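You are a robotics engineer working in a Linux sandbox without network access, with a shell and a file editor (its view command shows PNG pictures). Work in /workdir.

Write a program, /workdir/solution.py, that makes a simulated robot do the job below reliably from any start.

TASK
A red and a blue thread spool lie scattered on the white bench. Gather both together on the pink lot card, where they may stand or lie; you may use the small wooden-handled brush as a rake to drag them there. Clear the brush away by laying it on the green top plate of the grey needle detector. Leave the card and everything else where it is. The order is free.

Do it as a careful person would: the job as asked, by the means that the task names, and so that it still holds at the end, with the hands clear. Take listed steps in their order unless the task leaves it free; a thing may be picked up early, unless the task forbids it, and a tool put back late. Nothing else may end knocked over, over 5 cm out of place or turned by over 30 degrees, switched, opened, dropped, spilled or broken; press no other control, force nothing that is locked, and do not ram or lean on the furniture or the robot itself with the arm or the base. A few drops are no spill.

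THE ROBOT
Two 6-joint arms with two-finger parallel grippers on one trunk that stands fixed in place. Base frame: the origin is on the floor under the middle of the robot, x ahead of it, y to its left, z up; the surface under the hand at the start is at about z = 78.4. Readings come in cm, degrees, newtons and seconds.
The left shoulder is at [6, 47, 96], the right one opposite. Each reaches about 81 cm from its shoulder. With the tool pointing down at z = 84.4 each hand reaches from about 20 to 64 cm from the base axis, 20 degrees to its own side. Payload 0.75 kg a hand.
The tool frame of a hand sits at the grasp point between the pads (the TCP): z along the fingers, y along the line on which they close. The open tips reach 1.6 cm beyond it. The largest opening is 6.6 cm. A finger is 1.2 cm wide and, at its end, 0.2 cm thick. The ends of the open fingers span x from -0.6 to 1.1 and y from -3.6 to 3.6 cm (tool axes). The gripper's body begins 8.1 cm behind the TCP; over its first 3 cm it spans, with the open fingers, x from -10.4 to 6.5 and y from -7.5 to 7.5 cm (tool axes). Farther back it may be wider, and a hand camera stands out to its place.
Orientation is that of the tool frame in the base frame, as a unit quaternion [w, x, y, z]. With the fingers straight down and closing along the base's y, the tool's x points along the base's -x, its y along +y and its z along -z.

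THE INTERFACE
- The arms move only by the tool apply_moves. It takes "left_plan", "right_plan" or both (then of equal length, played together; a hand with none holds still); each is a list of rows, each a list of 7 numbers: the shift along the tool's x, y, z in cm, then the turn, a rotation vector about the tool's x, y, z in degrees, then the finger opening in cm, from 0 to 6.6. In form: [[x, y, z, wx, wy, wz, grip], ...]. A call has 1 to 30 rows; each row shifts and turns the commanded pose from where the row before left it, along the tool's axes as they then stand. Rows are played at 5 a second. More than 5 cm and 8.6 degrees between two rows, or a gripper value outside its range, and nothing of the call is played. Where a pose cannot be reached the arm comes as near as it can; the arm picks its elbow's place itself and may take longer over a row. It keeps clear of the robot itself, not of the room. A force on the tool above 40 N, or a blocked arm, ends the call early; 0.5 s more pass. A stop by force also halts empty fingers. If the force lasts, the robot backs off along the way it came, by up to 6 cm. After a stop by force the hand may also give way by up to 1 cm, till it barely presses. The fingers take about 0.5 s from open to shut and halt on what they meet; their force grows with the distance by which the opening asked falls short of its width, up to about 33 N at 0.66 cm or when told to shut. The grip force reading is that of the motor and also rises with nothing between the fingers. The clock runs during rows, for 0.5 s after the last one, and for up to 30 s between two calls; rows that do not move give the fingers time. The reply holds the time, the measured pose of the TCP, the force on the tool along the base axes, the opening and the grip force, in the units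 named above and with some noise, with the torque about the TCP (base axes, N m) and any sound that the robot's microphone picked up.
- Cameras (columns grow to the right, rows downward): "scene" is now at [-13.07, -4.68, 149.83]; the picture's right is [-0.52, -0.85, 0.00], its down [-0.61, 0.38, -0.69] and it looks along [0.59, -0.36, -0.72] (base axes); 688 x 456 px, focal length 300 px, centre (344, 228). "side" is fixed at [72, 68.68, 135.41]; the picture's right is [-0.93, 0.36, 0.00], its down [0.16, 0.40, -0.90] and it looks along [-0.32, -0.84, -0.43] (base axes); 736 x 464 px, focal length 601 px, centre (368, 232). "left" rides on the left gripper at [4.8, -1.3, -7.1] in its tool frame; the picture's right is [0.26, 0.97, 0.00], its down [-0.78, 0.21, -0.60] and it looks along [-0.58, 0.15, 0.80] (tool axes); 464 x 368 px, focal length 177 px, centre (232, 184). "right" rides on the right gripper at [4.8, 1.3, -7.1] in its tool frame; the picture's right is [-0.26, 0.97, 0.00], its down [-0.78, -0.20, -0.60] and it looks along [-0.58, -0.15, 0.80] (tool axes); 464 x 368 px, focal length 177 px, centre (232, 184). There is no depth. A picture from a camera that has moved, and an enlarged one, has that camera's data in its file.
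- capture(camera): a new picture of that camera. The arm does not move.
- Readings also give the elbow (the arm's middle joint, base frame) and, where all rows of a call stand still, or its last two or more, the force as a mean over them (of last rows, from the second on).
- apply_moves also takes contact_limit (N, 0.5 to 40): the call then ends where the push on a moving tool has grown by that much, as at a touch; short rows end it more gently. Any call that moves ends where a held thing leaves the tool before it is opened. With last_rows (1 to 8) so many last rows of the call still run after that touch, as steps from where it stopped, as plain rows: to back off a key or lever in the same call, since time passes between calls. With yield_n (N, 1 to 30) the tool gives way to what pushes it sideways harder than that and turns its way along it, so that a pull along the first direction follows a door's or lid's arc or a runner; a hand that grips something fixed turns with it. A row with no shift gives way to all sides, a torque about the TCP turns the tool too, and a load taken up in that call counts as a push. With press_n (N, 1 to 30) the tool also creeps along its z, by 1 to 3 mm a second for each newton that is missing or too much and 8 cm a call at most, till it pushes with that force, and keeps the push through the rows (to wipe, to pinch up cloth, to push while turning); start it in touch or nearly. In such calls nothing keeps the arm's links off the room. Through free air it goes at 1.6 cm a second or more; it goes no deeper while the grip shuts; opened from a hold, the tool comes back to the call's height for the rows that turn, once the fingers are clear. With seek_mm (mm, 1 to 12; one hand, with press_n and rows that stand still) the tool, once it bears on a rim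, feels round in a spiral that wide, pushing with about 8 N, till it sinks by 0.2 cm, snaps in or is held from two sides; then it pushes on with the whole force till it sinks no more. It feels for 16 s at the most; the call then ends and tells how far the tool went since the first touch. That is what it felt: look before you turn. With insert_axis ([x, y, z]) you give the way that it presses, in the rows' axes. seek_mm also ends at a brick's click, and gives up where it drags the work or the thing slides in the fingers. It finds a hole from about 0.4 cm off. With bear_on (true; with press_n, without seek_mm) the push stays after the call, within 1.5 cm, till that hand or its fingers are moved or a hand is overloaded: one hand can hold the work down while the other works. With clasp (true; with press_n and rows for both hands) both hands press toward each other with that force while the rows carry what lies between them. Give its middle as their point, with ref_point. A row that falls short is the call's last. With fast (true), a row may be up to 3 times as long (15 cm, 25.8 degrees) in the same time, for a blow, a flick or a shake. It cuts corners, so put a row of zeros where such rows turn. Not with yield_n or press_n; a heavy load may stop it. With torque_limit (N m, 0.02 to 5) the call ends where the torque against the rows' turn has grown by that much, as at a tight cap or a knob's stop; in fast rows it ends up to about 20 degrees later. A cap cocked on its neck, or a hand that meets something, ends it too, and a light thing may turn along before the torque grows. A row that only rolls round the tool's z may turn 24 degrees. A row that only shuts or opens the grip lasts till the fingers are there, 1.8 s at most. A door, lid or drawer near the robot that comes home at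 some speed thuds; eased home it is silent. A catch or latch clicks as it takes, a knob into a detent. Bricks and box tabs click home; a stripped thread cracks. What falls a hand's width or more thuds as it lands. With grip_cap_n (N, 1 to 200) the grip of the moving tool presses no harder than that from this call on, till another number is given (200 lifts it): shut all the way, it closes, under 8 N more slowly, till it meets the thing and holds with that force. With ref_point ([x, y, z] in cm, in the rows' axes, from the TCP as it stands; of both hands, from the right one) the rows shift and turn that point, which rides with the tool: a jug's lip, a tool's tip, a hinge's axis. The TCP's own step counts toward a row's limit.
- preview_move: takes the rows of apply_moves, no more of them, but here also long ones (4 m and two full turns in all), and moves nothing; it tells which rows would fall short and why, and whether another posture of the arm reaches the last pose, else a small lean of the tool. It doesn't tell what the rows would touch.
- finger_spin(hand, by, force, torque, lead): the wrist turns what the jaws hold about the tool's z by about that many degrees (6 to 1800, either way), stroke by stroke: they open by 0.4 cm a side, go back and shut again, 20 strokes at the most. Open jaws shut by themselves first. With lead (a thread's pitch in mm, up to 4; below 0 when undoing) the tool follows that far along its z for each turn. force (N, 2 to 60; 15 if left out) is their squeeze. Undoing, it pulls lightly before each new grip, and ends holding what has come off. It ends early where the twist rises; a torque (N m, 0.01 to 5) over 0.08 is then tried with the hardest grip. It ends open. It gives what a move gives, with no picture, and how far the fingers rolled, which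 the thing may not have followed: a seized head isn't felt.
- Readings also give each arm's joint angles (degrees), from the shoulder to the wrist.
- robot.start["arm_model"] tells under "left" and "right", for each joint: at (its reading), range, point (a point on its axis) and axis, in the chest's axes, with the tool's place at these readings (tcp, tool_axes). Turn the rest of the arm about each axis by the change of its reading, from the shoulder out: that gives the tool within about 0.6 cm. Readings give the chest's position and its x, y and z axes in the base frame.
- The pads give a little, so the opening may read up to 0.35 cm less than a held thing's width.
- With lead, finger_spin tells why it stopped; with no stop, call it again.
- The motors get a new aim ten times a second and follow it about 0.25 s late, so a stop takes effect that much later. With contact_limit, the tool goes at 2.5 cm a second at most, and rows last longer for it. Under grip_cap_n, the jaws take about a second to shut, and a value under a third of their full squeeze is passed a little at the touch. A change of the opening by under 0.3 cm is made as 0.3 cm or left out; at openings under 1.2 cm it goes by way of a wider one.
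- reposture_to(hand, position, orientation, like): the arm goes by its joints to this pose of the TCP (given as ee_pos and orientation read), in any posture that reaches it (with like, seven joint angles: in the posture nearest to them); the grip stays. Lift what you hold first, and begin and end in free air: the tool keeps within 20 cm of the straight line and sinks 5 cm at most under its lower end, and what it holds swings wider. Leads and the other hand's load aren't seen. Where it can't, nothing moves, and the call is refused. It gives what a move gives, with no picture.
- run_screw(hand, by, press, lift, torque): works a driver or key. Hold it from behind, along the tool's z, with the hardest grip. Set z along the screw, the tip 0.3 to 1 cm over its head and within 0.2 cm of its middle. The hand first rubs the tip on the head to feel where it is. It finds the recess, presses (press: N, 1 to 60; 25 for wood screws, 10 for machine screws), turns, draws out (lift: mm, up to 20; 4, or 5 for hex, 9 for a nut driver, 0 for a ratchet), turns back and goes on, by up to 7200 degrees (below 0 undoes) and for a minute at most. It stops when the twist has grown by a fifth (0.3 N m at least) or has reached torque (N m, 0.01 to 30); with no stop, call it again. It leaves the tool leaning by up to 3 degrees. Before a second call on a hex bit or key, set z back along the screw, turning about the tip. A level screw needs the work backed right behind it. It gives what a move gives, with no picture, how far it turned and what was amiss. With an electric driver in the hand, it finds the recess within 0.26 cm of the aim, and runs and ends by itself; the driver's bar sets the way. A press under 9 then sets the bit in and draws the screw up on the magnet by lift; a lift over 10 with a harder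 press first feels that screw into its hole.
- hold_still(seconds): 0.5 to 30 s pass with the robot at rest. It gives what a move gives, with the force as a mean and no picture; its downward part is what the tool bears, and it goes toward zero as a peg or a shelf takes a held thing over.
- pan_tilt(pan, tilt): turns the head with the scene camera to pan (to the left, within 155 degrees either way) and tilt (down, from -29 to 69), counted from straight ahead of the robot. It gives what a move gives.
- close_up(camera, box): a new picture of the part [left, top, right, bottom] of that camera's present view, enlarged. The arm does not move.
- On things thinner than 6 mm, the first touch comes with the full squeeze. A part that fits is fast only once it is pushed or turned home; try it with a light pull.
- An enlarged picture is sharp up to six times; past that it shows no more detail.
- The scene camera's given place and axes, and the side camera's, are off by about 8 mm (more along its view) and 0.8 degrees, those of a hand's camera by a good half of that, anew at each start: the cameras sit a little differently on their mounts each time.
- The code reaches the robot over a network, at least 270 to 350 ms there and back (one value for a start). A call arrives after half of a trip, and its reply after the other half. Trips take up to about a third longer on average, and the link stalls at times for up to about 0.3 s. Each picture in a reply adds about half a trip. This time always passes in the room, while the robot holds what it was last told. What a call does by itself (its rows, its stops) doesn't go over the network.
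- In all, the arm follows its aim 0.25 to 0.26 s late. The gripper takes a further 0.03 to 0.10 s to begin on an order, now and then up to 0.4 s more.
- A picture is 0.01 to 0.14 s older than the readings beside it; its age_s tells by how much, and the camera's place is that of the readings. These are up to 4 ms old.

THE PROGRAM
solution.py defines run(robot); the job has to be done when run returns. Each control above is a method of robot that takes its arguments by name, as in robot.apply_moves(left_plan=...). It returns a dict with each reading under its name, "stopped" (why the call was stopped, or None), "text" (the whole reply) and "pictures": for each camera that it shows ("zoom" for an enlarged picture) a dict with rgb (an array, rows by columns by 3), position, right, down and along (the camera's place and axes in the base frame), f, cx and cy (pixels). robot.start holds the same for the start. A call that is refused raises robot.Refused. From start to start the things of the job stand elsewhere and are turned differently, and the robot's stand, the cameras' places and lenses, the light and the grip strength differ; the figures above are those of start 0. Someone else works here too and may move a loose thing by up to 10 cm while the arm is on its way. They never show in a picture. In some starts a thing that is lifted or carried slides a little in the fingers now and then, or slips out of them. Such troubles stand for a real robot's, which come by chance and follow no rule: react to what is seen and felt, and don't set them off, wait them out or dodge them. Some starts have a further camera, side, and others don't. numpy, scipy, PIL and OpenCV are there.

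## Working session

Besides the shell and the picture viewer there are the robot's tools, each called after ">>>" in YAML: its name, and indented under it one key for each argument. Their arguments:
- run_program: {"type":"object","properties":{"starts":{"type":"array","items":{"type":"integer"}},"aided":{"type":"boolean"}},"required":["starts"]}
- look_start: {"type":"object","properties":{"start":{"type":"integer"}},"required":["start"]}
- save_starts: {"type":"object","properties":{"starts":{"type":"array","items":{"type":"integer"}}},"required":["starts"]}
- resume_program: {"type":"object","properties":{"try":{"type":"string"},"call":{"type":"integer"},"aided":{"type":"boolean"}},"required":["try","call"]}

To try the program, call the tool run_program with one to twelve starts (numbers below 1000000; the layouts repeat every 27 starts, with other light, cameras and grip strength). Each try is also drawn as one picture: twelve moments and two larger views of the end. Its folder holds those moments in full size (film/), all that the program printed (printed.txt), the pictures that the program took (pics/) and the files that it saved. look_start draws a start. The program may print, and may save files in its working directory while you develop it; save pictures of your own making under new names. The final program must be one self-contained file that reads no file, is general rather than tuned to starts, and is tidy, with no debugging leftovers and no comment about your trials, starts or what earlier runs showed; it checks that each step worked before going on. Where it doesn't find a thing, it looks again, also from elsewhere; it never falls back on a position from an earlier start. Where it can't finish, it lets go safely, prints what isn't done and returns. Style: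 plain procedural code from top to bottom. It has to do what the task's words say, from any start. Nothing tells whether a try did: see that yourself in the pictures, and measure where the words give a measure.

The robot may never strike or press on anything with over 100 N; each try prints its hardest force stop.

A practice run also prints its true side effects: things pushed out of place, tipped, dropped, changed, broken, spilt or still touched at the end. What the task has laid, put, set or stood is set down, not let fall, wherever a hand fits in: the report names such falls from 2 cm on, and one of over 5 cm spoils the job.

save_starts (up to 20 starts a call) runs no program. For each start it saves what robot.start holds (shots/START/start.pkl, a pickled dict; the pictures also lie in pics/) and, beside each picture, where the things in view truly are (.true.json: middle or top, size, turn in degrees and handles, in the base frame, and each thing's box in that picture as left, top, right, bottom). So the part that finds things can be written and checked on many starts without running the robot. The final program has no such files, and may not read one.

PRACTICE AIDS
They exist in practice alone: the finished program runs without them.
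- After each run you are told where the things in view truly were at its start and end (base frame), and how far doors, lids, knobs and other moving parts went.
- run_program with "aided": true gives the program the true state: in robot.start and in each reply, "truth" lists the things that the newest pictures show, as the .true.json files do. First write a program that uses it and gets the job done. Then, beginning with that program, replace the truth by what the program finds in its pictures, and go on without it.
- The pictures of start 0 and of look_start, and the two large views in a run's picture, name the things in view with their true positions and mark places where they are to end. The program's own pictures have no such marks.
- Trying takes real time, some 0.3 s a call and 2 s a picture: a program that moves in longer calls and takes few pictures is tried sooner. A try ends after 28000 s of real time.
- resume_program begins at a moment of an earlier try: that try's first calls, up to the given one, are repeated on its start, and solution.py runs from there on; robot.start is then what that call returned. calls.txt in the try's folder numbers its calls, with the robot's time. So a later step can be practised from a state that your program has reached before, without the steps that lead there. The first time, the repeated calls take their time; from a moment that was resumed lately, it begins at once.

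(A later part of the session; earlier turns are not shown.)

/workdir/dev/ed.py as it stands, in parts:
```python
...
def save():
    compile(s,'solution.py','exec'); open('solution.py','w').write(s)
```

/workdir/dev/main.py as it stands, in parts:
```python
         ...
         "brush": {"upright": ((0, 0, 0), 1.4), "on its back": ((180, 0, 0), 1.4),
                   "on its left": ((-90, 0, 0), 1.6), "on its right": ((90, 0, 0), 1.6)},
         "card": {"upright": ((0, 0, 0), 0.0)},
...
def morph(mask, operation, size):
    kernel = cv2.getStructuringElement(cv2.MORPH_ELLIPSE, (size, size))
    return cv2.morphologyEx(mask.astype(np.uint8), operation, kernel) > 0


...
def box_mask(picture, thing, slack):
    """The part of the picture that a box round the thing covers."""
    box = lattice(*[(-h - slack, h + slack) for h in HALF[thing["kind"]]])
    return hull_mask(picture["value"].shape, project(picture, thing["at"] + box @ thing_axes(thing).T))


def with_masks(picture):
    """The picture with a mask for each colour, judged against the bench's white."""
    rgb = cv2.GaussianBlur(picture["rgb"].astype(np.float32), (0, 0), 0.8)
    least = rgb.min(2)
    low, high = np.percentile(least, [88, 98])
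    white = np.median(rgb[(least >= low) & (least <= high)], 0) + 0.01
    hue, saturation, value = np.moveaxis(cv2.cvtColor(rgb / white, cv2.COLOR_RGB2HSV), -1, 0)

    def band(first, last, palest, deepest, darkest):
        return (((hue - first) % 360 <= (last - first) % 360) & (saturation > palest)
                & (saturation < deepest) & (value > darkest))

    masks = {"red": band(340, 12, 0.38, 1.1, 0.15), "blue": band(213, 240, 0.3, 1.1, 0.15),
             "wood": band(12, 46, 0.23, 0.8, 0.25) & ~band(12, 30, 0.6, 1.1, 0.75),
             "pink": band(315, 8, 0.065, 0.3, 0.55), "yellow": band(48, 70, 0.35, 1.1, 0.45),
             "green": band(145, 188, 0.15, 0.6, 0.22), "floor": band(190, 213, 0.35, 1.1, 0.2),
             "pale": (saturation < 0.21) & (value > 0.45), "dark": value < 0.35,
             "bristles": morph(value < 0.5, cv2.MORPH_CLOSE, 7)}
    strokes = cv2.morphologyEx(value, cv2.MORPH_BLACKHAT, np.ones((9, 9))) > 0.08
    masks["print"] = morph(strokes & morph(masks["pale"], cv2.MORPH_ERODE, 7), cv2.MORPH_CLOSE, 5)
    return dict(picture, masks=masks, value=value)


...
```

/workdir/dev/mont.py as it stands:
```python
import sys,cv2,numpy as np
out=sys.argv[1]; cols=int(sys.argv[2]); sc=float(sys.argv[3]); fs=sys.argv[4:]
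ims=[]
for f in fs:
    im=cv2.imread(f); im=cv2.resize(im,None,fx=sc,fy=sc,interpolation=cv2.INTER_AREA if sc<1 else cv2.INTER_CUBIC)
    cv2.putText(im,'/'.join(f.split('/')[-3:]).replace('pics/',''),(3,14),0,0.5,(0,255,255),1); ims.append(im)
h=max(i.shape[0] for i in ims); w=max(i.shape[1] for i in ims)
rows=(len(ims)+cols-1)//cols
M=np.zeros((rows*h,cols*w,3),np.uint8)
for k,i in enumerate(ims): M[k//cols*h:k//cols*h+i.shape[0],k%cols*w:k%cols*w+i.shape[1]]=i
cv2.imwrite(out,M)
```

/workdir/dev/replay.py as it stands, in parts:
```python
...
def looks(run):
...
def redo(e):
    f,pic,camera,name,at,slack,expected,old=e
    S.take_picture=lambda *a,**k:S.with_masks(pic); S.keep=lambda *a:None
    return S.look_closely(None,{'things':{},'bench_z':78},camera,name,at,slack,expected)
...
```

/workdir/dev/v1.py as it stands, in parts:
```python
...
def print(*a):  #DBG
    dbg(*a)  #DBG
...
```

```bash
cd /workdir && python dev/rs.py 016; cat dev/show.py dev/replay.py dev/replay2.py dev/plan.py
```

```text
016_start7 
  brush>plate r 40,0,180,2.6 c0.8+2.4 !The brush is not where it was seen. 
  brush>plate r 40,0,180,2.6 c0.5+2.6 g3.07 !DROP at -8 SLIP ?brush on its left 0.8  true brush [55.1, -25.5, 79.3] 131.0 84 h1.9 
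  brush>plate r 45,0,180,2.6 c0.4+3.0 !The brush is not where it was seen. ?brush on its left 0.9 
  brush>plate r 40,0,180,2.6 c0.4+3.4 g2.7 !DROP at -8 SLIP  true brush [54.8, -25.9, 79.3] 132.0 84 h1.9 
  brush>plate r 50,0,180,2.6 c0.4+2.6 !The brush is not where it was seen. 
  red>card r 40,0,0,0 c0.2+0.4 !look None tcp [30.82 11.72 86.33] !The red spool is not where it was seen. 
  red>card l 40,0,0,0 c0.4+1.4 g2.08 car3. z-0.28 F7.1 
  blue>card r 20,0,0,0 c0.0+0.3 g1.98 car2.6 z-0.46 F10.8 
  brush>plate r 35,0,180,2.6 c0.4+4.5 g4.09 !The fingers missed the brush. 
  brush>plate r 40,0,180,2.6 c2.0+3.7 g2.7 !DROP at -9 SLIP  true brush [54.7, -26.0, 79.3] 134.0 84 h1.9 
  brush>plate r 45,0,180,2.6 c2.6+3.0 g2.7 !DROP at -5 SLIP  true brush [59.6, -28.1, 79.4] 90.0 90 h2.0 
  brush>bench r 20,-15,0,-2.4,o3.5 c4.9+8.2 g1.08 car2.6 z0.44 F10.4 
  brush>plate r 45,0,180,2.6 c0.8+3.4 !The brush is not where it was seen. 
  brush>plate r 40,0,180,2.6 c0.7+3.3 g2.7 car2.9 z1.07 F12.3 DONE
016_start12 
  brush>plate r 45,0,180,2.6 c0.4+2.8 g3.07 !DROP at -5 !stop: stopped in row 10 (right hand): the held thing left the tool; th SLIP  true brush [53.8, -29.5, 78.4] 147.0 0 h0.2 
  brush>plate r 45,0,180,2.6 c0.4+2.2 g3.07 !DROP at -10 SLIP  true brush [51.1, -33.3, 78.4] 114.0 0 h0.2 
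  brush>plate r 45,0,180,2.6 c0.4+2.1 g3.07 !DROP at -4 SLIP ?brush on its right 0.9  true brush [58.9, -33.8, 78.6] 88.0 84 h0.4 
  brush>bench r 20,-15,180,2.2,o4.5 c5.7+6.9 !look None tcp [ 56.9  -30.62  82.73] !The brush is not where it was seen. 
  brush>bench r 20,-15,180,6.0,o4.5 c3.9+7.0 !look None tcp [ 55.03 -25.07  88.27] !The brush is not where it was seen. 
  brush>bench r 0,-15,180,2.2,o4.5 c6.8+6.9 !look None tcp [ 55.53 -29.7   88.45] !The brush is not where it was seen. 
  red>card r 20,0,0,0 c0.0+0.0 g2.02 car0.9 z-0.16 F11.6 
  blue>card l 30,0,0,0 c0.5+0.5 g2.11 car2.8 z-0.27 F6.7 
  brush>bench r 20,-15,180,2.2,o4.5 c7.2+7.3 !look None tcp [ 56.95 -30.61  83.01] !The brush is not where it was seen. 
  brush>bench r 0,-15,0,2.2,o4.5 c6.7+7.0 !stop: stopped in row 9 (right hand): the force on the tool passed its  !The way to the brush is not clear. 
  brush>bench r 0,-15,180,6.0,o4.5 c4.8+7.0 !look None tcp [ 55.46 -24.13  88.35] !The brush is not where it was seen. 
  brush>bench r 20,-15,0,2.2,o4.5 c7.1+7.3 !look None tcp [ 57.3  -32.28  85.24] !The brush is not where it was seen. 
  brush>bench r 35,-15,180,2.2,o4.5 c6.9+7.3 !The brush is not where it was seen. 
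  brush>bench r 0,-15,0,6.0,o4.5 c4.9+7.3 !The brush is not where it was seen. 
  brush>bench r 20,-15,180,6.0,o4.5 c5.3+7.2 !The brush is not where it was seen. 
  brush>bench r 0,-15,180,2.2,o4.5 c8.3+7.1 !stop: stopped in row 8 (right hand): the force on the tool passed its  !The way to the brush is not clear. 
  brush>bench r 20,-15,0,2.2,o4.5 c8.9+7.2 !stop: stopped in row 2 (right hand): the force on the tool passed its  !stop: stopped in row 2 (right hand): the force on the tool passed its  g2.69 car1.9 z0.24 F11.2 
  brush>plate r 45,0,180,2.6 c0.4+2.5 !look None tcp [ 42.74 -16.09  84.31] !The brush is not where it was seen. 
  brush>plate r 40,0,180,2.6 c0.4+2.5 !The brush is not where it was seen. 
  brush>plate r 35,0,180,2.6 c0.4+3.3 g2.69 !DROP at -8 SLIP ?brush on its left 0.9  true brush [57.6, -26.0, 78.6] 88.0 84 h0.4 
  brush>bench r 20,-15,180,2.2,o4.5 c2.1+7.1 g2.96 car1. z-0.65 F10.2 
  brush>plate r 50,0,180,2.6 c0.5+1.8 g3.07 !stop: stopped in row 6 (right hand): the held thing left the tool; the car-2.5 SLIP  true brush [50.2, -22.4, 78.4] -155.0 0 h0.2 
  brush>plate r 45,0,180,2.6 c1.7+2.7 g3.1 car2.9 z-0.39 F7.2 DONE
016_start16 
  brush>plate l 45,0,180,2.6 c0.4+1.9 g3.06 !DROP at -8 SLIP ?brush on its left 0.9  true brush [51.5, 23.0, 78.7] 98.0 90 h0.8 
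  brush>plate l 40,0,180,2.6 c0.4+2.4 !look None tcp [48.76 31.76 87.11] !The brush is not where it was seen. 
  brush>plate l 45,0,180,2.6 c0.4+2.4 !look None tcp [48.39 32.44 86.15] !The brush is not where it was seen. 
  brush>plate l 35,0,180,2.6 c0.4+3.0 !The brush is not where it was seen. 
  red>card l 10,0,0,0 c0.2+0.0 g1.98 car1.8 z-0.15 F13.9 
  blue>card l 20,0,0,0 c0.0+0.4 g2.09 car2. sheet[-0.1,1.3,0.8],-5,0.94 z-0.01 F10.6 
  brush>plate l 50,0,180,2.6 c0.4+2.5 !look None tcp [49.4  29.62 82.74] !The brush is not where it was seen. 
  brush>plate l 40,0,180,2.6 c1.9+2.4 !look None tcp [48.26 30.35 85.84] !The brush is not where it was seen. 
  brush>plate l 45,0,180,2.6 c1.9+2.4 !look None tcp [48.08 30.95 85.37] !The brush is not where it was seen. 
  brush>plate l 35,0,180,2.6 c1.9+2.7 !look None tcp [48.47 29.71 86.61] !The brush is not where it was seen. 
  brush>plate l 50,0,180,2.6 c1.9+2.4 !look None tcp [47.96 31.58 84.57] !The brush is not where it was seen. 
  brush>plate l 40,0,180,2.6 c3.4+2.4 !look None tcp [48.26 30.41 86.  ] !The brush is not where it was seen. 
  brush>plate l 45,0,180,2.6 c3.4+2.4 !look None tcp [48.09 31.08 85.32] !The brush is not where it was seen. 
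  brush>plate l 35,0,180,2.6 c3.4+2.7 !look None tcp [48.57 29.62 86.76] !The brush is not where it was seen. 
  brush>bench l 20,0,180,2.6 c0.3+6.4 g5.57 !The fingers missed the brush. 
  brush>bench l 0,0,180,2.6 c0.2+6.4 !stop: stopped in row 2 (left hand): the force on the tool passed its l g2.69 car1.8 z0.53 F6.7 ?brush on its left 0.8 
  brush>bench l 0,0,180,2.6 c0.1+6.6 g2.69 car1.5 z-0.08 F9.6 
  brush>bench l 0,0,180,2.6 c0.1+6.6 g2.69 car0.6 z-0.07 F12.2 
  brush>bench l 0,0,180,2.6 c0.1+6.6 g2.69 car0.8 z2.54 F18.1 
  brush>bench l 0,0,180,2.6 c0.1+6.6 g2.69 car0.8 z1.83 F10.1 
  brush>bench l 0,0,180,2.6 c0.1+6.6 g2.69 car0.5 z0.23 F9.2 
  brush>bench l 0,0,180,2.6 c0.1+6.6 g2.69 car0.8 z0.31 F9.9 
  brush>bench l 0,0,180,2.6 c0.1+6.6 g2.69 car0.8 z0.39 F9.0 
  brush>bench l 0,0,180,2.6 c0.1+6.6 g2.69 car0.9 z0.34 F11.5 
  brush>bench l 0,0,180,2.6 c0.1+6.6 g2.69 car0.8 z0.61 F17.2 
  brush>bench l 0,0,180,2.6 c0.1+6.6 g2.69 car0.8 z0.46 F13.7 
  brush>bench l 0,0,180,2.6 c0.1+6.6 g2.69 car0.8 z2.25 F12.5 
  brush>bench l 0,0,180,2.6 c0.1+6.6 !stop: stopped in row 2 (left hand): the force on the tool passed its l g2.69 car2. z3.67 F4.6 
  brush>bench l 0,0,180,2.6 c0.1+6.6 g2.69 car0.7 z0.23 F12.4 
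  brush>bench l 0,0,180,2.6 c0.1+6.6 g2.69 car0.8 z0.28 F10.2 !Not done: the brush is not seen on the plate.
016_start21 
  brush>plate r 45,0,180,2.6 c0.5+2.8 g3.09 !DROP at -2 SLIP  true brush [99.7, -96.2, 0.9] 134.0 84 h-76.4 
  red>card r 20,0,0,0 c0.0+0.0 g1.96 car0.9 z-0.24 F8.6 
  blue>card l 20,0,0,0 c0.1+0.1 g1.97 car2.8 z-0.35 F8.0 !Not done: the brush is not seen on the plate.
016_start22 
  brush>plate r 20,0,180,2.6 c0.0+4.0 g3.04 !DROP at -3 SLIP ?brush on its back 1.0  true brush [61.1, -54.1, 78.9] -127.0 180 h1.1 
  red>card r 40,0,0,0 c0.0+0.3 g2.12 car0.9 z-0.22 F8.6 ?brush on its back 0.9 
  blue>card r 20,0,0,0 c0.3+0.2 !look None tcp [ 57.04 -11.6   85.78] !The blue spool is not where it was seen. 
  blue>card r 20,0,0,0 c0.1+0.2 g1.92 car2.8 z-0.5 F11.5 !Not done: the brush is not seen on the plate.
016_start118 !mount None !mount None 
  brush>plate l 45,0,180,2.6 c0.4+2.5 g3.09 !DROP at -7 SLIP  true brush [53.7, 26.5, 79.6] 52.0 0 h1.8 
  brush>bench l 0,0,180,2.6 c0.4+7.9 g2.94 car0.7 z0.17 F5.4 
  brush>plate l 45,0,180,2.6 c0.4+3.5 g3.08 !DROP at 0 SLIP ?brush on its back 0.9  true brush [62.7, 31.2, 79.9] 106.0 178 h2.1 
  brush>plate l 45,0,180,2.6 c6.6+4.2 g3.09 !DROP at -6 SLIP  true brush [62.7, 31.6, 79.9] 110.0 178 h2.1 
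  brush>plate l 40,0,180,2.6 c6.0+5.1 g3.09 !DROP at -6 SLIP  true brush [63.4, 32.6, 80.0] 104.0 178 h2.2 
  brush>bench l 20,0,180,6.0,o4.9 c6.5+8.4 g3.11 car1.3 z-0.74 F14.0 
  brush>plate l 40,0,180,2.6 c0.3+5.0 g3.09 car2.8 z0.62 F12.5 
  red>card l 10,0,0,0 c0.0+0.0 g2.0 car1.7 z-0.25 F14.6 
  blue>card l 20,0,0,0 c0.0+0.4 g2.02 car1.4 z-0.27 F15.3 DONE
import sys; sys.path.insert(0,'dev')
from replay import *
outs=[]
for f in sys.argv[1:]:
    run='runs/'+f.split('/')[0]
    e=[e for e in looks(run) if e[0].endswith('/'+f.split('/')[-1]+'_zoom.png')][0]
    im=e[1]['rgb'][...,::-1].copy(); o1,o2=S.silhouette,S.fit_pose
    def sil(*a):
        r,ed=o1(*a); im[r]=im[r]*0.6+np.array([0,100,0]); 
        for p in ed: cv2.circle(im,tuple(map(int,p)),1,(0,0,255),-1)
        print('  edges',len(ed)); return r,ed
    def fit(*a):
        r=o2(*a); print('   ',fmt(dict(a[-1],score=0)),'->',fmt(r)); return r
    S.silhouette,S.fit_pose=sil,fit
    print(f,e[2],e[3],e[4].round(1)); r=redo(e); print(' =>',fmt(r))
    S.silhouette,S.fit_pose=o1,o2
    outs.append(cv2.resize(im,(560,420)))
cv2.imwrite('/tmp/m.png',np.hstack(outs))
import sys,pickle,glob,time; sys.path.insert(0,'.'); sys.path.insert(0,'dev')
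import solution as S, numpy as np, cv2
def looks(run):
    pics={}
    for f in sorted(glob.glob(run+'/pics/*zoom.png')):
        im=cv2.imread(f)[...,::-1]; pics[int(im.sum())]=(f,im)
    out=[]
    with open(run+'/looks.pkl','rb') as f:
        while 1:
            try: e=pickle.load(f)
            except EOFError: break
            if e[1] in pics: out.append((pics[e[1]][0],dict(e[0],rgb=pics[e[1]][1]),*e[2:]))
    return out
def redo(e):
    f,pic,camera,name,at,slack,expected,old=e
    S.take_picture=lambda *a,**k:S.with_masks(pic); S.keep=lambda *a:None
    return S.look_closely(None,{'things':{},'bench_z':78},camera,name,at,slack,expected)
def fmt(t): return t and '%s %s %d %.2f'%(t['rest'],t['at'].round(2),t['heading'],t['score'])
if __name__=='__main__':
    for run in sys.argv[2:]:
        for e in looks(run):
            if e[-1] and e[-1]['score']>float(sys.argv[1]): continue
            t=time.time(); r=redo(e)
            print(e[0][5:],e[2],e[3],'old',fmt(e[-1]),'new',fmt(r),'%.1fs'%(time.time()-t))
def load(p):
    import json
    j=json.load(open(p+'.json')); return j
import sys; sys.path.insert(0,'dev')
from replay import *
from multiprocessing import Pool
def one(run):
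    out=[];n=0
    for e in looks(run):
        if e[3]!=sys.argv[1] and sys.argv[1]!='all': continue
        t=time.time(); r=redo(e); o=e[-1]; n+=1
        same=(r is None and o is None) or (r and o and r['rest']==o['rest'] and np.linalg.norm(r['at']-o['at'])<0.25 and (abs(r["score"]-o["score"])<0.06 or min(r["score"],o["score"])>0.9))
        if not same: out.append(' '.join(map(str,(e[0][5:],e[2],e[3],'old',fmt(o),'new',fmt(r),'%.1fs'%(time.time()-t)))))
    return out,n
with Pool(4) as p:
    res=p.map(one,sys.argv[2:])
for o,n in res:
    for l in o: print(l)
print(sum(n for _,n in res),'looks')
import sys,re,json,glob,time,os; sys.path.insert(0,'.'); sys.path.insert(0,'dev')
import solution as S, numpy as np, cv2
def world_of(run,change=None):
    L=open(run+'/log.txt').read().split('Moving')[0]
    w={'things':{},'failed':[],'shift':{h:np.zeros(3) for h in S.HANDS}}
    for m in re.finditer(r'seen (\w+(?: spool)?) (.*?) \[(.*?)\] (-?\d+)',L):
        w['things'][m[1]]={'kind':S.KIND[m[1]],'rest':m[2],'at':np.array([float(v) for v in m[3].split()]),'heading':float(m[4])}
    w['bench_z']=w['things']['plate']['at'][2]-8.1
    f=sorted(glob.glob(run+'/pics/*_scene.png')); f=[x for x in f if int(os.path.basename(x)[:3])<20][-1]
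    p={k:np.array(v) for k,v in json.load(open(f[:-4]+'.json')).items()}; p['rgb']=cv2.imread(f)[...,::-1]
    S.map_bench(w,S.with_masks(p))
    return w
def chain(w,name):
    out=[]
    for i in range(4):
        t=time.time(); p=S.plan_move(w,name)
        if not p: out.append('NONE'); break
        g=p['grip']; i=S.put_costs(w,g,p['poses']).argmin(); p.update(at=p['poses'][0][i],heading=p['poses'][1][i],cost=p['take']+p['put']+g['cost']); out.append('%s o%.1f c%.1f>%s %s h%d (%.0fs)'%(g['style'],g['opening'],p['cost'],p['onto'],p['at'][:2].round(),p['heading'],time.time()-t))
        w['things'][name]=dict(w['things'][name],at=p['at'],heading=p['heading'])
        if p['onto']!='bench':
            out.append('m%.1f'%S.margins(w['things'][name],w['things'][p['onto']],p['at'][None],[p['heading']])[0]); break
    return ' | '.join(out)
RUNS=['runs/009_start%d'%i for i in (2,4,5,6,7)]+['runs/012_start%d'%i for i in (1,8,9,10,11,12,13,14)]+['runs/013_start%d'%i for i in (15,16,17,18,19,20,22)]
if __name__=='__main__':
    for r in RUNS:
        w=world_of(r); b=w['things']['brush']; print(r[9:],b['at'][:2].round(),int(b['heading']),':',chain(w,'brush'),flush=True)
```

```bash
cd /workdir && grep -v "low \|path z\|seen card\|seen plate\|spool" runs/016_start7/log.txt | head -90 | cut -c1-190
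```

```text
    mount [ 0.34 -0.45 -0.9 ]
    mount [-0.15  0.11 -0.15]
  seen brush upright [ 37.4 -34.7  78.8] 166 score 0.99 z 78.2
    true brush [38.9, -34.4, 79.2] 166.0 0 h1.8
Moving the brush onto the plate with the right hand.
    style 40 0 180 2.6 o6.6 skew 0 cost 0.8+2.4 t 4.7
    look ('upright', ([ 38.03, -34.35,  78.15]), 166, (0.99)) tcp [ 28.86 -32.17  87.68]
    look ('upright', ([ 43.54, -35.27,  78.13]), 167, (0.95)) tcp [ 31.07 -32.79  84.19]
The brush is not where it was seen.
  seen brush upright [ 42.5 -35.4  78.8] 167 score 1.00 z 78.2
    true brush [44.1, -35.0, 79.2] 167.0 0 h1.8
Moving the brush onto the plate with the right hand.
    style 40 0 180 2.6 o6.6 skew 0 cost 0.5+2.6 t 28.6
    look ('upright', ([ 43.45, -35.05,  78.33]), 167, (0.99)) tcp [ 34.61 -32.58  86.88]
    look ('upright', ([ 43.52, -35.21,  78.56]), 167, (0.98)) tcp [ 36.48 -33.54  84.47]
    look ('upright', ([ 43.65, -35.31,  78.7 ]), 167, (0.94)) tcp [ 37.81 -34.27  82.55]
    off [0.16 0.09 0.01]
    gap 3.07 shift [ 1.16  0.07 -0.13] [  34.   19.    0.  138. -102.   28.  143.]
    to [ 72.7 -28.6  86.9] -150.0 put 3.0
DROP at -8
The brush slipped from the fingers.
  seen brush on its left [ 53.2 -25.8  79. ] 131 score 0.89 z 79.3
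    true brush [55.1, -25.5, 79.3] 131.0 84 h1.9
Moving the brush onto the plate with the right hand.
    style 45 0 180 2.6 o6.6 skew 0 cost 0.4+3.0 t 67.2
    look ('on its left', ([ 54.44, -25.63,  77.68]), 132, (0.8)) tcp [ 47.71 -18.03  86.55]
    look ('on its left', ([ 54.76, -26.2 ,  77.87]), 132, (0.79)) tcp [ 49.27 -19.66  83.22]
    look ('on its back', ([ 52.25, -24.78,  80.88]), -60, (0.66)) tcp [ 50.66 -21.65  81.41]
The brush is not where it was seen.
  seen brush on its left [ 53.3 -25.9  79. ] 131 score 0.90 z 79.2
    true brush [55.1, -25.5, 79.3] 131.0 84 h1.9
Moving the brush onto the plate with the right hand.
    style 40 0 180 2.6 o6.6 skew 0 cost 0.4+3.4 t 98.7
    look ('on its left', ([ 54.61, -25.71,  77.67]), 132, (0.85)) tcp [ 48.65 -19.08  86.19]
    look ('on its left', ([ 54.9 , -26.25,  77.7 ]), 132, (0.85)) tcp [ 49.61 -20.19  83.48]
    look ('on its left', ([ 54.65, -25.77,  78.38]), 132, (0.85)) tcp [ 50.93 -21.85  81.61]
    off [-0.03  0.01 -0.16]
    gap 2.7 shift [ 1.33  0.15 -0.66] [ 41.  48.   0.  78. -46.  62. 113.]
    to [ 72.7 -26.7  87.1] -140.0 put 3.4
DROP at -8
The brush slipped from the fingers.
  seen brush on its left [ 52.9 -26.3  79. ] 132 score 0.90 z 79.3
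    true brush [54.8, -25.9, 79.3] 132.0 84 h1.9
Moving the brush onto the plate with the right hand.
    style 50 0 180 2.6 o6.6 skew 0 cost 0.4+2.6 t 139.1
    look ('on its left', ([ 54.17, -26.52,  77.55]), 133, (0.74)) tcp [ 46.96 -18.23  85.58]
    look ('on its back', ([ 51.3 , -24.72,  80.83]), -59, (0.67)) tcp [ 48.65 -20.24  82.57]
The brush is not where it was seen.
  seen brush on its left [ 52.9 -26.3  79. ] 132 score 0.90 z 79.3
    true brush [54.8, -25.9, 79.3] 132.0 84 h1.9
    style 40 0 0 0 o6.6 skew 45 cost 0.2+0.4 t 164.3
    look None tcp [30.82 11.72 86.33]
  seen brush on its left [ 52.9 -26.2  79. ] 132 score 0.89 z 79.3
    true brush [54.8, -25.9, 79.3] 132.0 84 h1.9
    style 40 0 0 0 o6.6 skew -12 cost 0.4+1.4 t 182.8
    look ('upright', ([34.1 , 19.01, 80.07]), 22, (0.94)) tcp [25.56 16.76 88.02]
    look ('upright', ([33.74, 19.12, 80.11]), 22, (0.96)) tcp [30.01 18.17 85.74]
    look ('upright', ([33.71, 19.08, 80.13]), 22, (0.96)) tcp [31.24 18.65 83.79]
    look ('upright', ([33.72, 19.05, 80.12]), 22, (0.94)) tcp [32.26 19.04 82.18]
    off [ 0.05 -0.11  0.06]
    gap 2.08 shift [1.9  0.97 0.53] [ 63.  24.   0. 123. -65.  42. 127.]
    to [ 38.7 -16.   79.6] -60.0 put 1.5
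    carried [-0.5  0.4  3. ] 2.08 [61. 58.  0. 44. -1. 40.  2.]
    sheet (([-0.3, -0.2,  0.3]), -5, (1.0))
  seen brush on its left [ 52.9 -26.3  79. ] 132 score 0.90 z 79.3
    true brush [54.8, -25.9, 79.3] 132.0 84 h1.9
    style 20 0 0 0 o6.6 skew 59 cost 0.0+0.3 t 237.9
    look ('upright', ([34.71,  4.06, 80.43]), 1, (0.88)) tcp [33.35 -1.18 88.47]
    look ('upright', ([34.64,  3.74, 80.59]), 1, (0.95)) tcp [33.64  1.78 86.59]
    look ('upright', ([34.72,  3.64, 80.6 ]), 1, (0.95)) tcp [33.8   2.52 84.85]
    look ('upright', ([34.78,  3.59, 80.6 ]), 1, (0.95)) tcp [34.18  3.04 83.11]
    off [-0.01 -0.02  0.03]
    gap 1.98 shift [1.13 1.78 1.02] [60. 43.  0. 74. -1. 42.  0.]
    to [ 39.7 -21.   79.6] 80.0 put 0.2
    carried [-0.1  0.1  2.6] 1.98 [ 32.  20.   0. 107.  22.  42. -63.]
    sheet (([ 0.6, -0.3,  0.2]), 0, (1.0))
  seen brush on its left [ 52.9 -26.3  79. ] 133 score 0.91 z 79.3
    true brush [54.8, -25.9, 79.3] 132.0 84 h1.9
Moving the brush onto the plate with the right hand.
    style 35 0 180 2.6 o6.6 skew 0 cost 0.4+4.5 t 292.5
    look ('on its left', ([ 53.7 , -24.92,  78.66]), 133, (0.76)) tcp [ 48.3  -17.93  89.14]
    look ('on its left', ([ 54.41, -26.22,  77.78]), 133, (0.85)) tcp [ 48.97 -19.82  84.79]
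    look ('on its left', ([ 54.43, -26.23,  78.28]), 134, (0.87)) tcp [ 50.59 -22.17  82.02]
    off [ 0.08  0.22 -0.38]
    gap 4.09 shift [ 1.51  0.08 -0.76] [ 39.  45.   0.  81. -43.  58. 109.]
The fingers missed the brush.
  seen brush on its left [ 52.9 -26.3  79. ] 132 score 0.90 z 79.3
    true brush [54.8, -25.9, 79.3] 132.0 84 h1.9
Moving the brush onto the plate with the right hand.
    style 40 0 180 2.6 o6.6 skew 0 cost 2.0+3.7 t 329.4
```

```bash
cd /workdir && OMP_NUM_THREADS=1 python - <<'P'
import sys; sys.path.insert(0,'dev')
from replay import *
for run in ('016_start7','016_start12','016_start16'):
    L=[e for e in looks('runs/'+run) if e[3]=='brush' and e[2]!='scene' and e[6]['rest']!='upright']
    print(run,len(L),' '.join('%s:%s'%(e[0].split('/')[-1][:3], '%.2f'%e[-1]['score'] if e[-1] else '-') for e in L))
P
```

```text
016_start7 26 070:0.80 073:0.79 076:0.66 093:0.85 095:0.85 098:0.85 124:0.74 127:0.67 244:0.76 246:0.85 249:0.87 271:0.85 273:0.86 275:0.85 302:0.87 304:0.78 306:0.76 330:0.98 332:0.94 334:0.98 366:0.90 368:0.76 370:0.59 385:0.92 387:0.77 389:0.85
016_start12 34 116:0.88 118:0.82 120:- 136:- 152:- 249:0.80 251:0.83 254:- 269:0.96 271:0.98 273:0.99 292:- 308:0.81 310:- 326:0.59 342:0.59 358:0.61 374:0.88 376:0.79 378:0.84 397:0.95 399:0.93 401:0.92 438:0.61 440:- 455:0.76 457:0.77 459:0.60 474:0.84 476:0.93 478:0.88 501:0.89 503:0.79 505:0.68
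016_start16 62 052:- 069:- 086:0.57 089:0.83 091:0.58 194:0.86 196:- 212:- 228:- 244:- 259:- 275:- 290:- 305:- 320:0.86 322:0.88 324:0.87 346:0.98 348:0.93 350:0.92 386:0.87 388:0.94 390:0.97 421:0.94 423:0.97 425:0.96 458:0.92 460:0.93 462:0.95 489:0.92 491:0.92 493:0.91 522:0.90 524:0.93 526:0.89 558:0.92 560:0.91 562:0.91 597:0.90 599:0.92 601:0.92 636:0.92 638:0.92 640:0.91 675:0.93 677:0.92 679:0.92 713:0.91 715:0.92 717:0.91 751:0.90 753:0.92 755:0.91 785:0.89 787:0.93 789:0.91 815:0.91 817:0.92 819:0.90 850:0.95 852:0.97 854:0.92
```

```bash
cd /workdir && python dev/mont.py /tmp/m.png 4 0.85 runs/016_start7/pics/070_zoom.png runs/016_start7/pics/076_zoom.png runs/016_start12/pics/120_zoom.png runs/016_start12/pics/136_zoom.png runs/016_start12/pics/440_zoom.png runs/016_start16/pics/052_zoom.png runs/016_start16/pics/196_zoom.png runs/016_start16/pics/493_zoom.png
```

```text
(no output)
```

View /tmp/m.png

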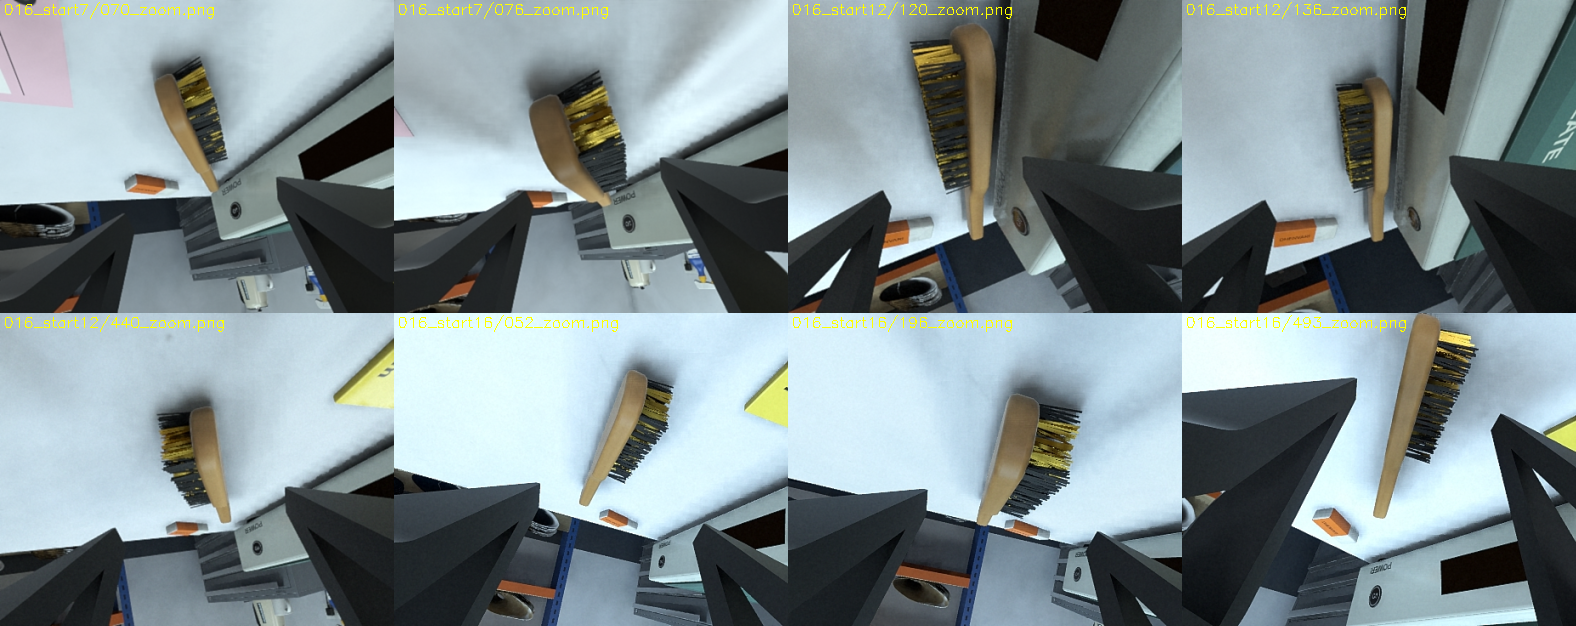

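```bash
cd /workdir && OMP_NUM_THREADS=1 python dev/show.py 016_start7/076 016_start12/120 016_start16/196 | grep -v '^    ' 
```

```text
016_start7/076 right brush [ 54.8 -26.2  77.9]
  edges 160
 => on its back [ 52.25 -24.78  80.88] -59 0.66
016_start12/120 right brush [ 58.7 -34.7  77.8]
  edges 160
 => None
016_start16/196 left brush [49.5 21.1 77.8]
  edges 160
 => None
```

View /tmp/m.png

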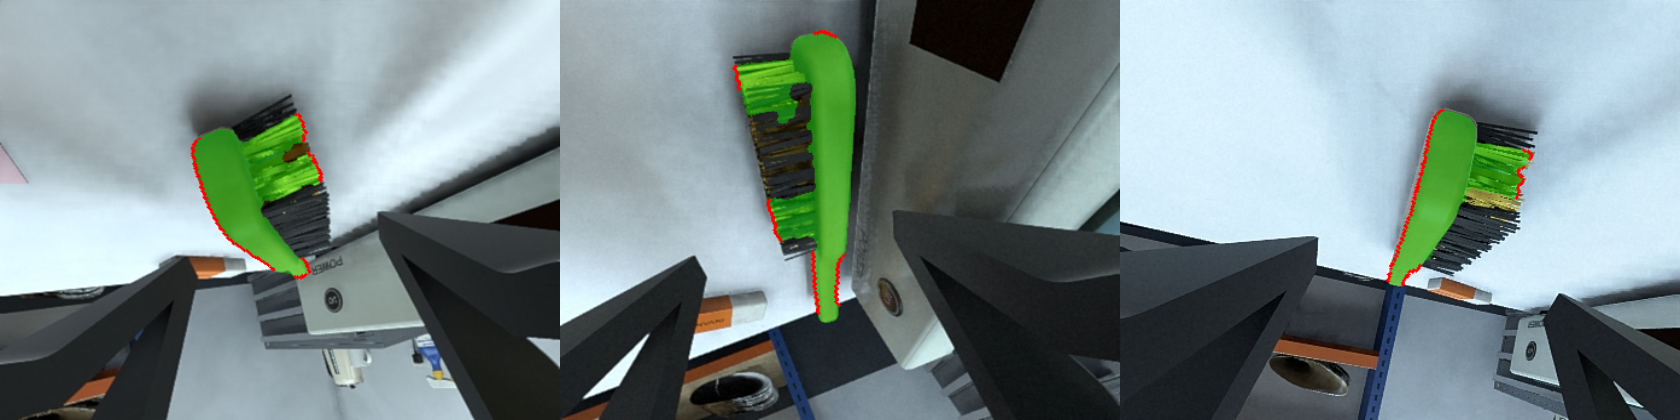

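```bash
cd /workdir && cat > dev/hs.py <<'P'
import sys; sys.path.insert(0,'dev')
from replay import *
def hsv(rgb):
    rgb = cv2.GaussianBlur(rgb.astype(np.float32), (0, 0), 0.8)
    least = rgb.min(2); low, high = np.percentile(least, [88, 98])
    white = np.median(rgb[(least >= low) & (least <= high)], 0) + 0.01
    return np.moveaxis(cv2.cvtColor(rgb / white, cv2.COLOR_RGB2HSV), -1, 0)
import matplotlib; matplotlib.use('Agg'); import matplotlib.pyplot as plt
P
python -c "import matplotlib" 2>&1; cat > /tmp/a.py <<'P'
import sys; sys.path.insert(0,'dev')
from replay import *
def hsv(rgb):
    rgb = cv2.GaussianBlur(rgb.astype(np.float32), (0, 0), 0.8)
    least = rgb.min(2); low, high = np.percentile(least, [88, 98])
    white = np.median(rgb[(least >= low) & (least <= high)], 0) + 0.01
    return np.moveaxis(cv2.cvtColor(rgb / white, cv2.COLOR_RGB2HSV), -1, 0)
rows=[]
for f,(x0,y0) in (('016_start7/pics/076',(110,40)),('016_start12/pics/120',(110,20)),('016_start16/pics/196',(190,40)),('016_start16/pics/052',(190,20)),('016_start16/pics/493',(200,0)),('016_start12/pics/440',(140,30))):
    im=cv2.imread('runs/'+f+'_zoom.png'); h,s,v=hsv(im[...,::-1]); sl=np.s_[y0:y0+270,x0:x0+190]
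    a=cv2.applyColorMap(np.uint8(np.clip((h-15)/40,0,1)*255),cv2.COLORMAP_JET); a[(s<0.06)|(h>70)]=128
    b=cv2.applyColorMap(np.uint8(np.clip(s,0,1)*255),cv2.COLORMAP_JET)
    c=cv2.applyColorMap(np.uint8(np.clip(v,0,1)*255),cv2.COLORMAP_JET)
    rows.append(np.vstack([a[sl],b[sl],c[sl]]))
cv2.imwrite('/tmp/m.png',np.hstack(rows))
P
python /tmp/a.py
```

```text
Traceback (most recent call last):
  File "<string>", line 1, in <module>
    import matplotlib
ModuleNotFoundError: No module named 'matplotlib'
```

View /tmp/m.png

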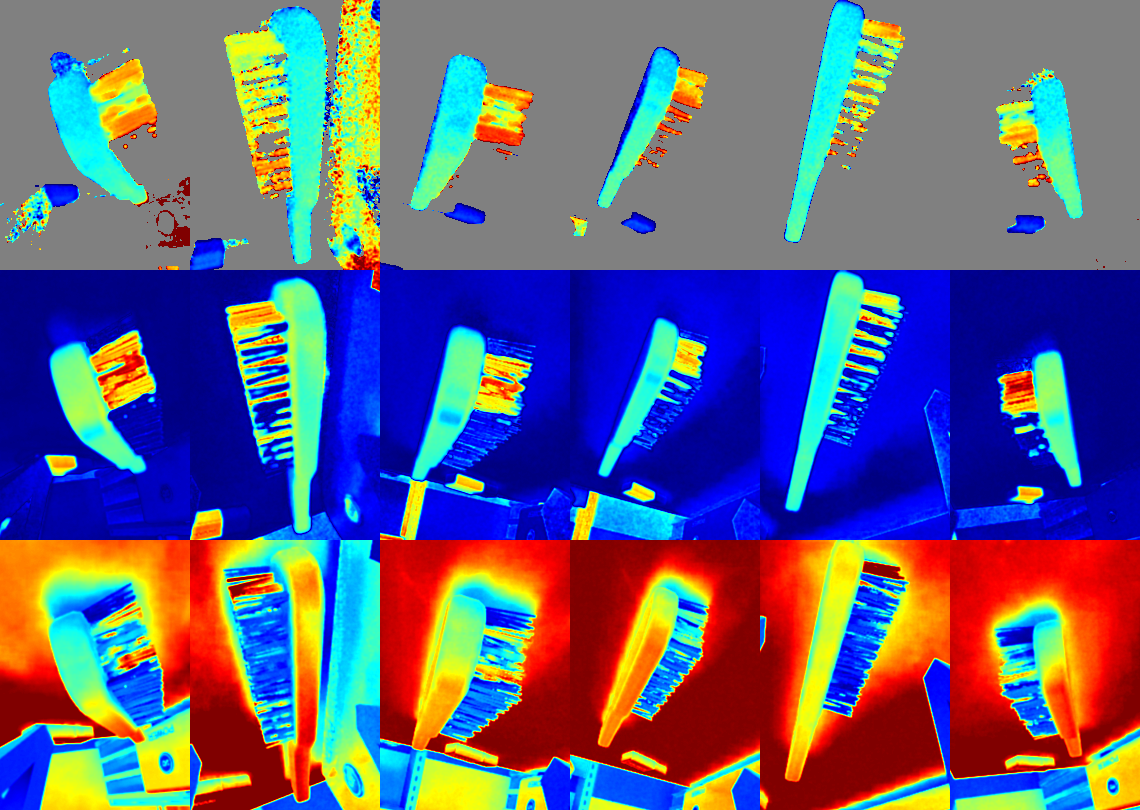

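```bash
cd /workdir && rm dev/hs.py; cat > /tmp/a.py <<'P'
import sys; sys.path.insert(0,'dev')
from replay import *
from multiprocessing import Pool
def hsv(rgb):
    rgb = cv2.GaussianBlur(rgb.astype(np.float32), (0, 0), 0.8)
    least = rgb.min(2); low, high = np.percentile(least, [88, 98])
    white = np.median(rgb[(least >= low) & (least <= high)], 0) + 0.01
    return np.moveaxis(cv2.cvtColor(rgb / white, cv2.COLOR_RGB2HSV), -1, 0)
def one(run):
    out={}
    for e in looks(run):
        t=e[-1]
        if not t or t['kind'] not in('brush','spool') or t['rest']!='upright' or t['score']<0.9: continue
        p=S.with_masks(e[1]); h,s,v=hsv(p['rgb'])
        m=S.morph(p['masks']['wood']&S.box_mask(p,t,0),cv2.MORPH_ERODE,5)
        if m.sum()<30: continue
        out.setdefault((t['kind'],e[2]=='scene'),[]).append([*np.percentile(h[m],[50,90]),np.percentile(s[m],90)])
    return run,{k:np.max(v,0).round(2) for k,v in out.items()}
runs=[r for r in sorted(glob.glob('runs/01[2-6]_*')) if glob.glob(r+'/looks.pkl')]
with Pool(4) as p: R=p.map(one,runs)
for k in (('brush',True),('brush',False),('spool',True),('spool',False)):
    a=np.array([o[k] for r,o in R if k in o]); print(k,len(a),'min',a.min(0),'med',np.median(a,0),'90',np.percentile(a,90,axis=0),'max',a.max(0))
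P
OMP_NUM_THREADS=1 python /tmp/a.py; nproc
```

```text
('brush', True) 44 min [32.8  34.13  0.43] med [34.47  35.135  0.55 ] 90 [35.268 36.535  0.58 ] max [41.16 42.59  0.58]
('brush', False) 44 min [31.52 33.28  0.41] med [34.09 35.02  0.51] 90 [35.172 36.184  0.537] max [36.71 37.85  0.55]
('spool', True) 44 min [30.72 31.94  0.36] med [32.51  33.535  0.51 ] 90 [33.908 34.667  0.53 ] max [38.65 39.85  0.53]
('spool', False) 44 min [30.42 31.38  0.48] med [32.095 33.195  0.53 ] 90 [34.333 35.593  0.55 ] max [42.56 44.3   0.56]
2
```

```bash
cd /workdir && python - <<'P'
import sys; sys.path.insert(0,'dev'); from ed import *
rep('''    masks = {"red": band''','''    brass = band(37, 56, 0.2, 1.1, 0.1) & morph(band(37, 56, 0.6, 1.1, 0.1), cv2.MORPH_DILATE, 9)
    masks = {"red": band''')
rep('''~band(12, 30, 0.6, 1.1, 0.75),''','''~band(12, 30, 0.6, 1.1, 0.75) & ~brass,''')
rep('''morph(value < 0.5, cv2.MORPH_CLOSE, 7)}''','''morph((value < 0.5) | brass, cv2.MORPH_CLOSE, 7)}''')
rep('''((-90, 0, 0), 1.6), "on its right": ((90, 0, 0), 1.6)''','''((-87, 0, 0), 1.55), "on its right": ((87, 0, 0), 1.55)''')
save()
P
cat > dev/side.py <<'P'
import sys; sys.path.insert(0,'dev')
from replay import *
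from multiprocessing import Pool
def one(run):
    out=[];prev=None;n=0;sc=[]
    for e in looks('runs/'+run):
        if e[3]!='brush' or e[2]=='scene' or not e[6] or e[6]['rest']=='upright': continue
        e=list(e); k=e[0].split('/')[-1][:3]
        if run=='016_start16' and int(k)>430: break
        if e[5]>2: out.append('\n  '+k+' '+e[6]['rest'][7:]+str(e[6]['at'].round(1)))
        elif prev and prev['rest']==e[6]['rest']: e[6]=prev; e[4]=prev['at']
        r=prev=redo(e); ok=r and r['rest']==e[6]['rest']; sc.append(r['score'] if ok else 0)
        out.append('%s %d %.2f'%(r['at'].round(1),r['heading'],r['score']) if ok else 'NONE')
    return run+' mean %.3f none %d '%(np.mean(sc),sc.count(0))+(' '.join(out) if '-v' in sys.argv else '')
with Pool(2) as p:
    for r in p.map(one,[a for a in sys.argv[1:] if a!='-v'] or ['016_start7','016_start12','016_start16','016_start118']): print(r)
P
time OMP_NUM_THREADS=1 python dev/side.py -v
```

```text
016_start7 mean 0.978 none 0 
  070 left[ 54.4 -25.8  79. ] [ 54.7 -26.1  77.5] 132 0.99 [ 54.8 -26.3  77.9] 132 0.99 [ 54.6 -25.9  78.3] 131 1.00 
  093 left[ 54.8 -26.3  77.9] [ 54.8 -26.   77.5] 132 0.96 [ 55.  -26.4  77.7] 132 0.98 [ 54.7 -26.   78.3] 132 1.00 
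  124 left[ 54.2 -26.1  78.7] [ 54.4 -26.8  77.4] 133 0.98 [ 54.3 -26.7  78. ] 132 0.99 
  244 left[ 54.1 -24.5  80.1] [ 54.  -25.3  78.6] 133 0.93 [ 54.5 -26.4  77.7] 133 0.96 [ 54.5 -26.4  78.2] 133 0.99 
  271 left[ 54.4 -26.2  78.3] [ 54.4 -26.5  77.5] 133 0.97 [ 54.5 -26.7  77.8] 133 0.99 [ 54.4 -26.5  78.3] 133 0.99 
  302 left[ 54.3 -26.3  78.7] [ 54.5 -26.8  77.3] 134 0.98 [ 54.4 -26.7  78. ] 134 0.99 [ 54.2 -26.4  78.4] 134 1.00 
  330 left[ 58.8 -28.2  78.8] [ 60.2 -27.6  80.1] 89 0.99 [ 60.  -27.7  80.1] 89 0.98 [ 60.  -27.8  80. ] 89 0.99 
  366 left[41.5  0.3 80. ] [40.2  0.6 78.8] 161 0.99 [40.4  0.4 78.9] 159 0.95 [40.1  1.  79.5] 162 0.89 
  385 left[40.1  0.6 79. ] [40.4  0.5 78.5] 161 0.98 [40.7  0.2 78.5] 159 0.99 [40.6  0.2 78.7] 160 0.99
016_start12 mean 0.942 none 1 
  116 right[ 58.6 -34.8  79.1] [ 58.5 -34.4  78. ] 86 0.99 [ 58.8 -34.7  77.7] 85 0.99 [ 58.9 -34.7  77.6] 85 0.93 
  136 right[ 58.7 -34.7  77.8] [ 58.7 -35.   77.3] 85 1.00 
  152 right[ 58.7 -34.7  77.8] [ 58.8 -34.3  77.9] 85 0.99 
  249 right[ 59.7 -33.8  78.7] [ 58.5 -34.4  78. ] 86 0.95 [ 58.8 -34.7  77.6] 85 0.99 [ 59.  -34.8  77.4] 84 0.95 
  269 right[ 58.7 -34.7  77.8] [ 58.7 -33.4  78.5] 85 0.98 [ 58.8 -33.4  78.3] 85 0.99 [ 59.  -33.1  78.1] 84 0.99 
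  292 right[ 59.2 -32.9  77.9] [ 58.7 -34.6  77.6] 85 0.96 
  308 right[ 59.1 -32.9  77.9] [ 59.2 -32.1  78.1] 85 0.99 [ 59.  -33.4  78.9] 86 0.93 
  326 right[ 59.3 -31.7  77.8] [ 58.6 -35.2  77.4] 86 0.99 
  342 right[ 59.4 -31.7  77.8] NONE 
  358 right[ 59.3 -31.7  77.8] [ 58.5 -34.9  77.6] 86 0.95 
  374 right[ 59.4 -31.7  77.8] [ 58.7 -34.5  77.8] 85 0.98 [ 58.8 -34.4  78. ] 85 0.97 [ 59.  -34.4  77.9] 85 0.98 
  397 right[ 59.  -34.3  77.8] [ 59.  -32.8  78.7] 84 0.99 [ 58.9 -33.1  78.7] 83 0.99 [ 59.2 -33.3  78.8] 86 0.89 
  438 right[ 48.4 -23.4  78.9] [ 48.3 -25.1  78. ] 121 0.98 [ 48.4 -25.1  78.1] 121 0.99 
  455 right[ 47.  -23.   78.9] [ 47.7 -24.1  78.3] 121 0.91 [ 48.1 -24.5  78.2] 121 0.94 [ 48.3 -24.8  78.3] 121 0.99 
  474 right[ 47.7 -24.   78.4] [ 47.9 -24.2  78.3] 121 0.92 [ 48.3 -24.7  78.2] 121 0.99 [ 48.4 -24.8  78.2] 121 0.99 
  501 left[ 57.3 -26.4  79.1] [ 57.2 -26.5  78.3] 86 0.98 [ 57.2 -26.6  78.3] 86 0.98 [ 57.3 -26.7  78.3] 86 0.97
016_start16 mean 0.742 none 4 
  052 left[49.9 22.5 78.9] [50.1 22.3 77.8] 90 0.62 
  069 left[49.9 22.5 78.9] NONE 
  086 left[49.9 22.5 78.9] [50.2 22.3 77.5] 90 0.73 [49.9 21.5 77.5] 91 0.99 [50.3 21.9 77.8] 90 0.89 
  194 left[52.2 22.6 78.4] [49.5 21.4 78. ] 91 0.98 [50.1 21.4 78.1] 91 0.87 
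  212 left[49.5 21.1 77.8] NONE 
  228 left[49.5 21.1 77.8] NONE 
  244 left[49.5 21.1 77.8] [50.7 21.2 77. ] 89 0.69 
  259 left[49.5 21.1 77.8] [49.9 20.9 78.1] 90 0.66 
  275 left[49.5 21.1 77.8] [50.6 21.4 77.4] 89 0.55 
  290 left[49.5 21.1 77.8] NONE 
  305 left[49.5 21.1 77.8] [50.7 21.1 76.9] 88 0.73 
  320 left[49.5 21.1 77.8] [50.9 22.7 77.2] 91 0.93 [50.6 22.4 77.3] 91 0.98 [50.7 22.3 77.5] 91 0.99 
  346 left[50.7 22.4 77.6] [51.4 23.3 77. ] 92 0.95 [51.2 23.1 77.5] 92 0.99 [51.3 23.  77.6] 92 0.93 
  386 left[50.4 24.1 77.7] [51.3 24.8 77.8] 169 0.91 [50.9 24.3 78.1] 169 1.00 [50.9 24.2 78.1] 169 1.00 
  421 left[51.8 24.1 78.3] [52.2 24.8 77.4] 179 0.90 [51.9 24.2 78.2] -179 0.99 [51.9 24.1 78.3] -179 0.99
016_start118 mean 0.969 none 0 
  122 back[63.3 32.2 79.5] [64.  30.2 80.1] 108 0.98 [63.6 31.2 80.4] 108 0.98 [63.4 31.5 80.5] 108 0.96 
  149 back[63.4 32.  79.9] [64.  30.7 80.1] 111 0.97 [64.  30.8 80. ] 112 0.93 [63.8 31.3 80.3] 112 0.90 
  176 back[63.9 32.9 80. ] [64.  32.  80.3] 104 0.99 [63.9 32.2 80.3] 104 0.98 [63.9 32.3 80.3] 104 0.99 
  217 back[57.1 26.  80.3] [57.3 27.1 80. ] 140 0.99 [57.4 27.2 79.9] 140 0.99 [57.3 27.2 79.8] 140 0.98
real	0m30.537s
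user	0m38.567s
sys	0m1.384s
```

```bash
cd /workdir && OMP_NUM_THREADS=1 python dev/show.py 016_start16/052 016_start16/212 016_start12/342 | awk '!/^    /{print;n=0} /^    /{if(n++<2)print}'
```

```text
016_start16/052 left brush [49.9 22.5 78.9]
  edges 160
    on its left [49.93 22.52 78.93] 97 0.00 -> on its left [49.93 24.24 78.64] 90 0.37
    on its left [48.73 21.32 78.23] 97 0.00 -> on its left [48.92 23.76 78.42] 96 0.17
 => on its left [50.09 22.35 77.81] 90 0.62
016_start16/212 left brush [49.5 21.1 77.8]
  edges 160
    on its left [49.53 21.1  77.84] 97 0.00 -> on its left [49.13 22.96 78.28] 97 0.17
    on its left [48.33 19.9  77.14] 97 0.00 -> on its left [49.23 22.49 78.  ] 97 0.18
 => None
016_start12/342 right brush [ 59.4 -31.7  77.8]
  edges 160
    on its right [ 59.36 -31.71  77.76] 88 0.00 -> on its right [ 57.52 -34.42  80.15] 93 0.44
    on its right [ 58.16 -32.91  77.06] 88 0.00 -> on its right [ 57.81 -34.51  79.27] 95 0.44
 => on its back [ 58.77 -33.32  79.45] 88 0.59
```

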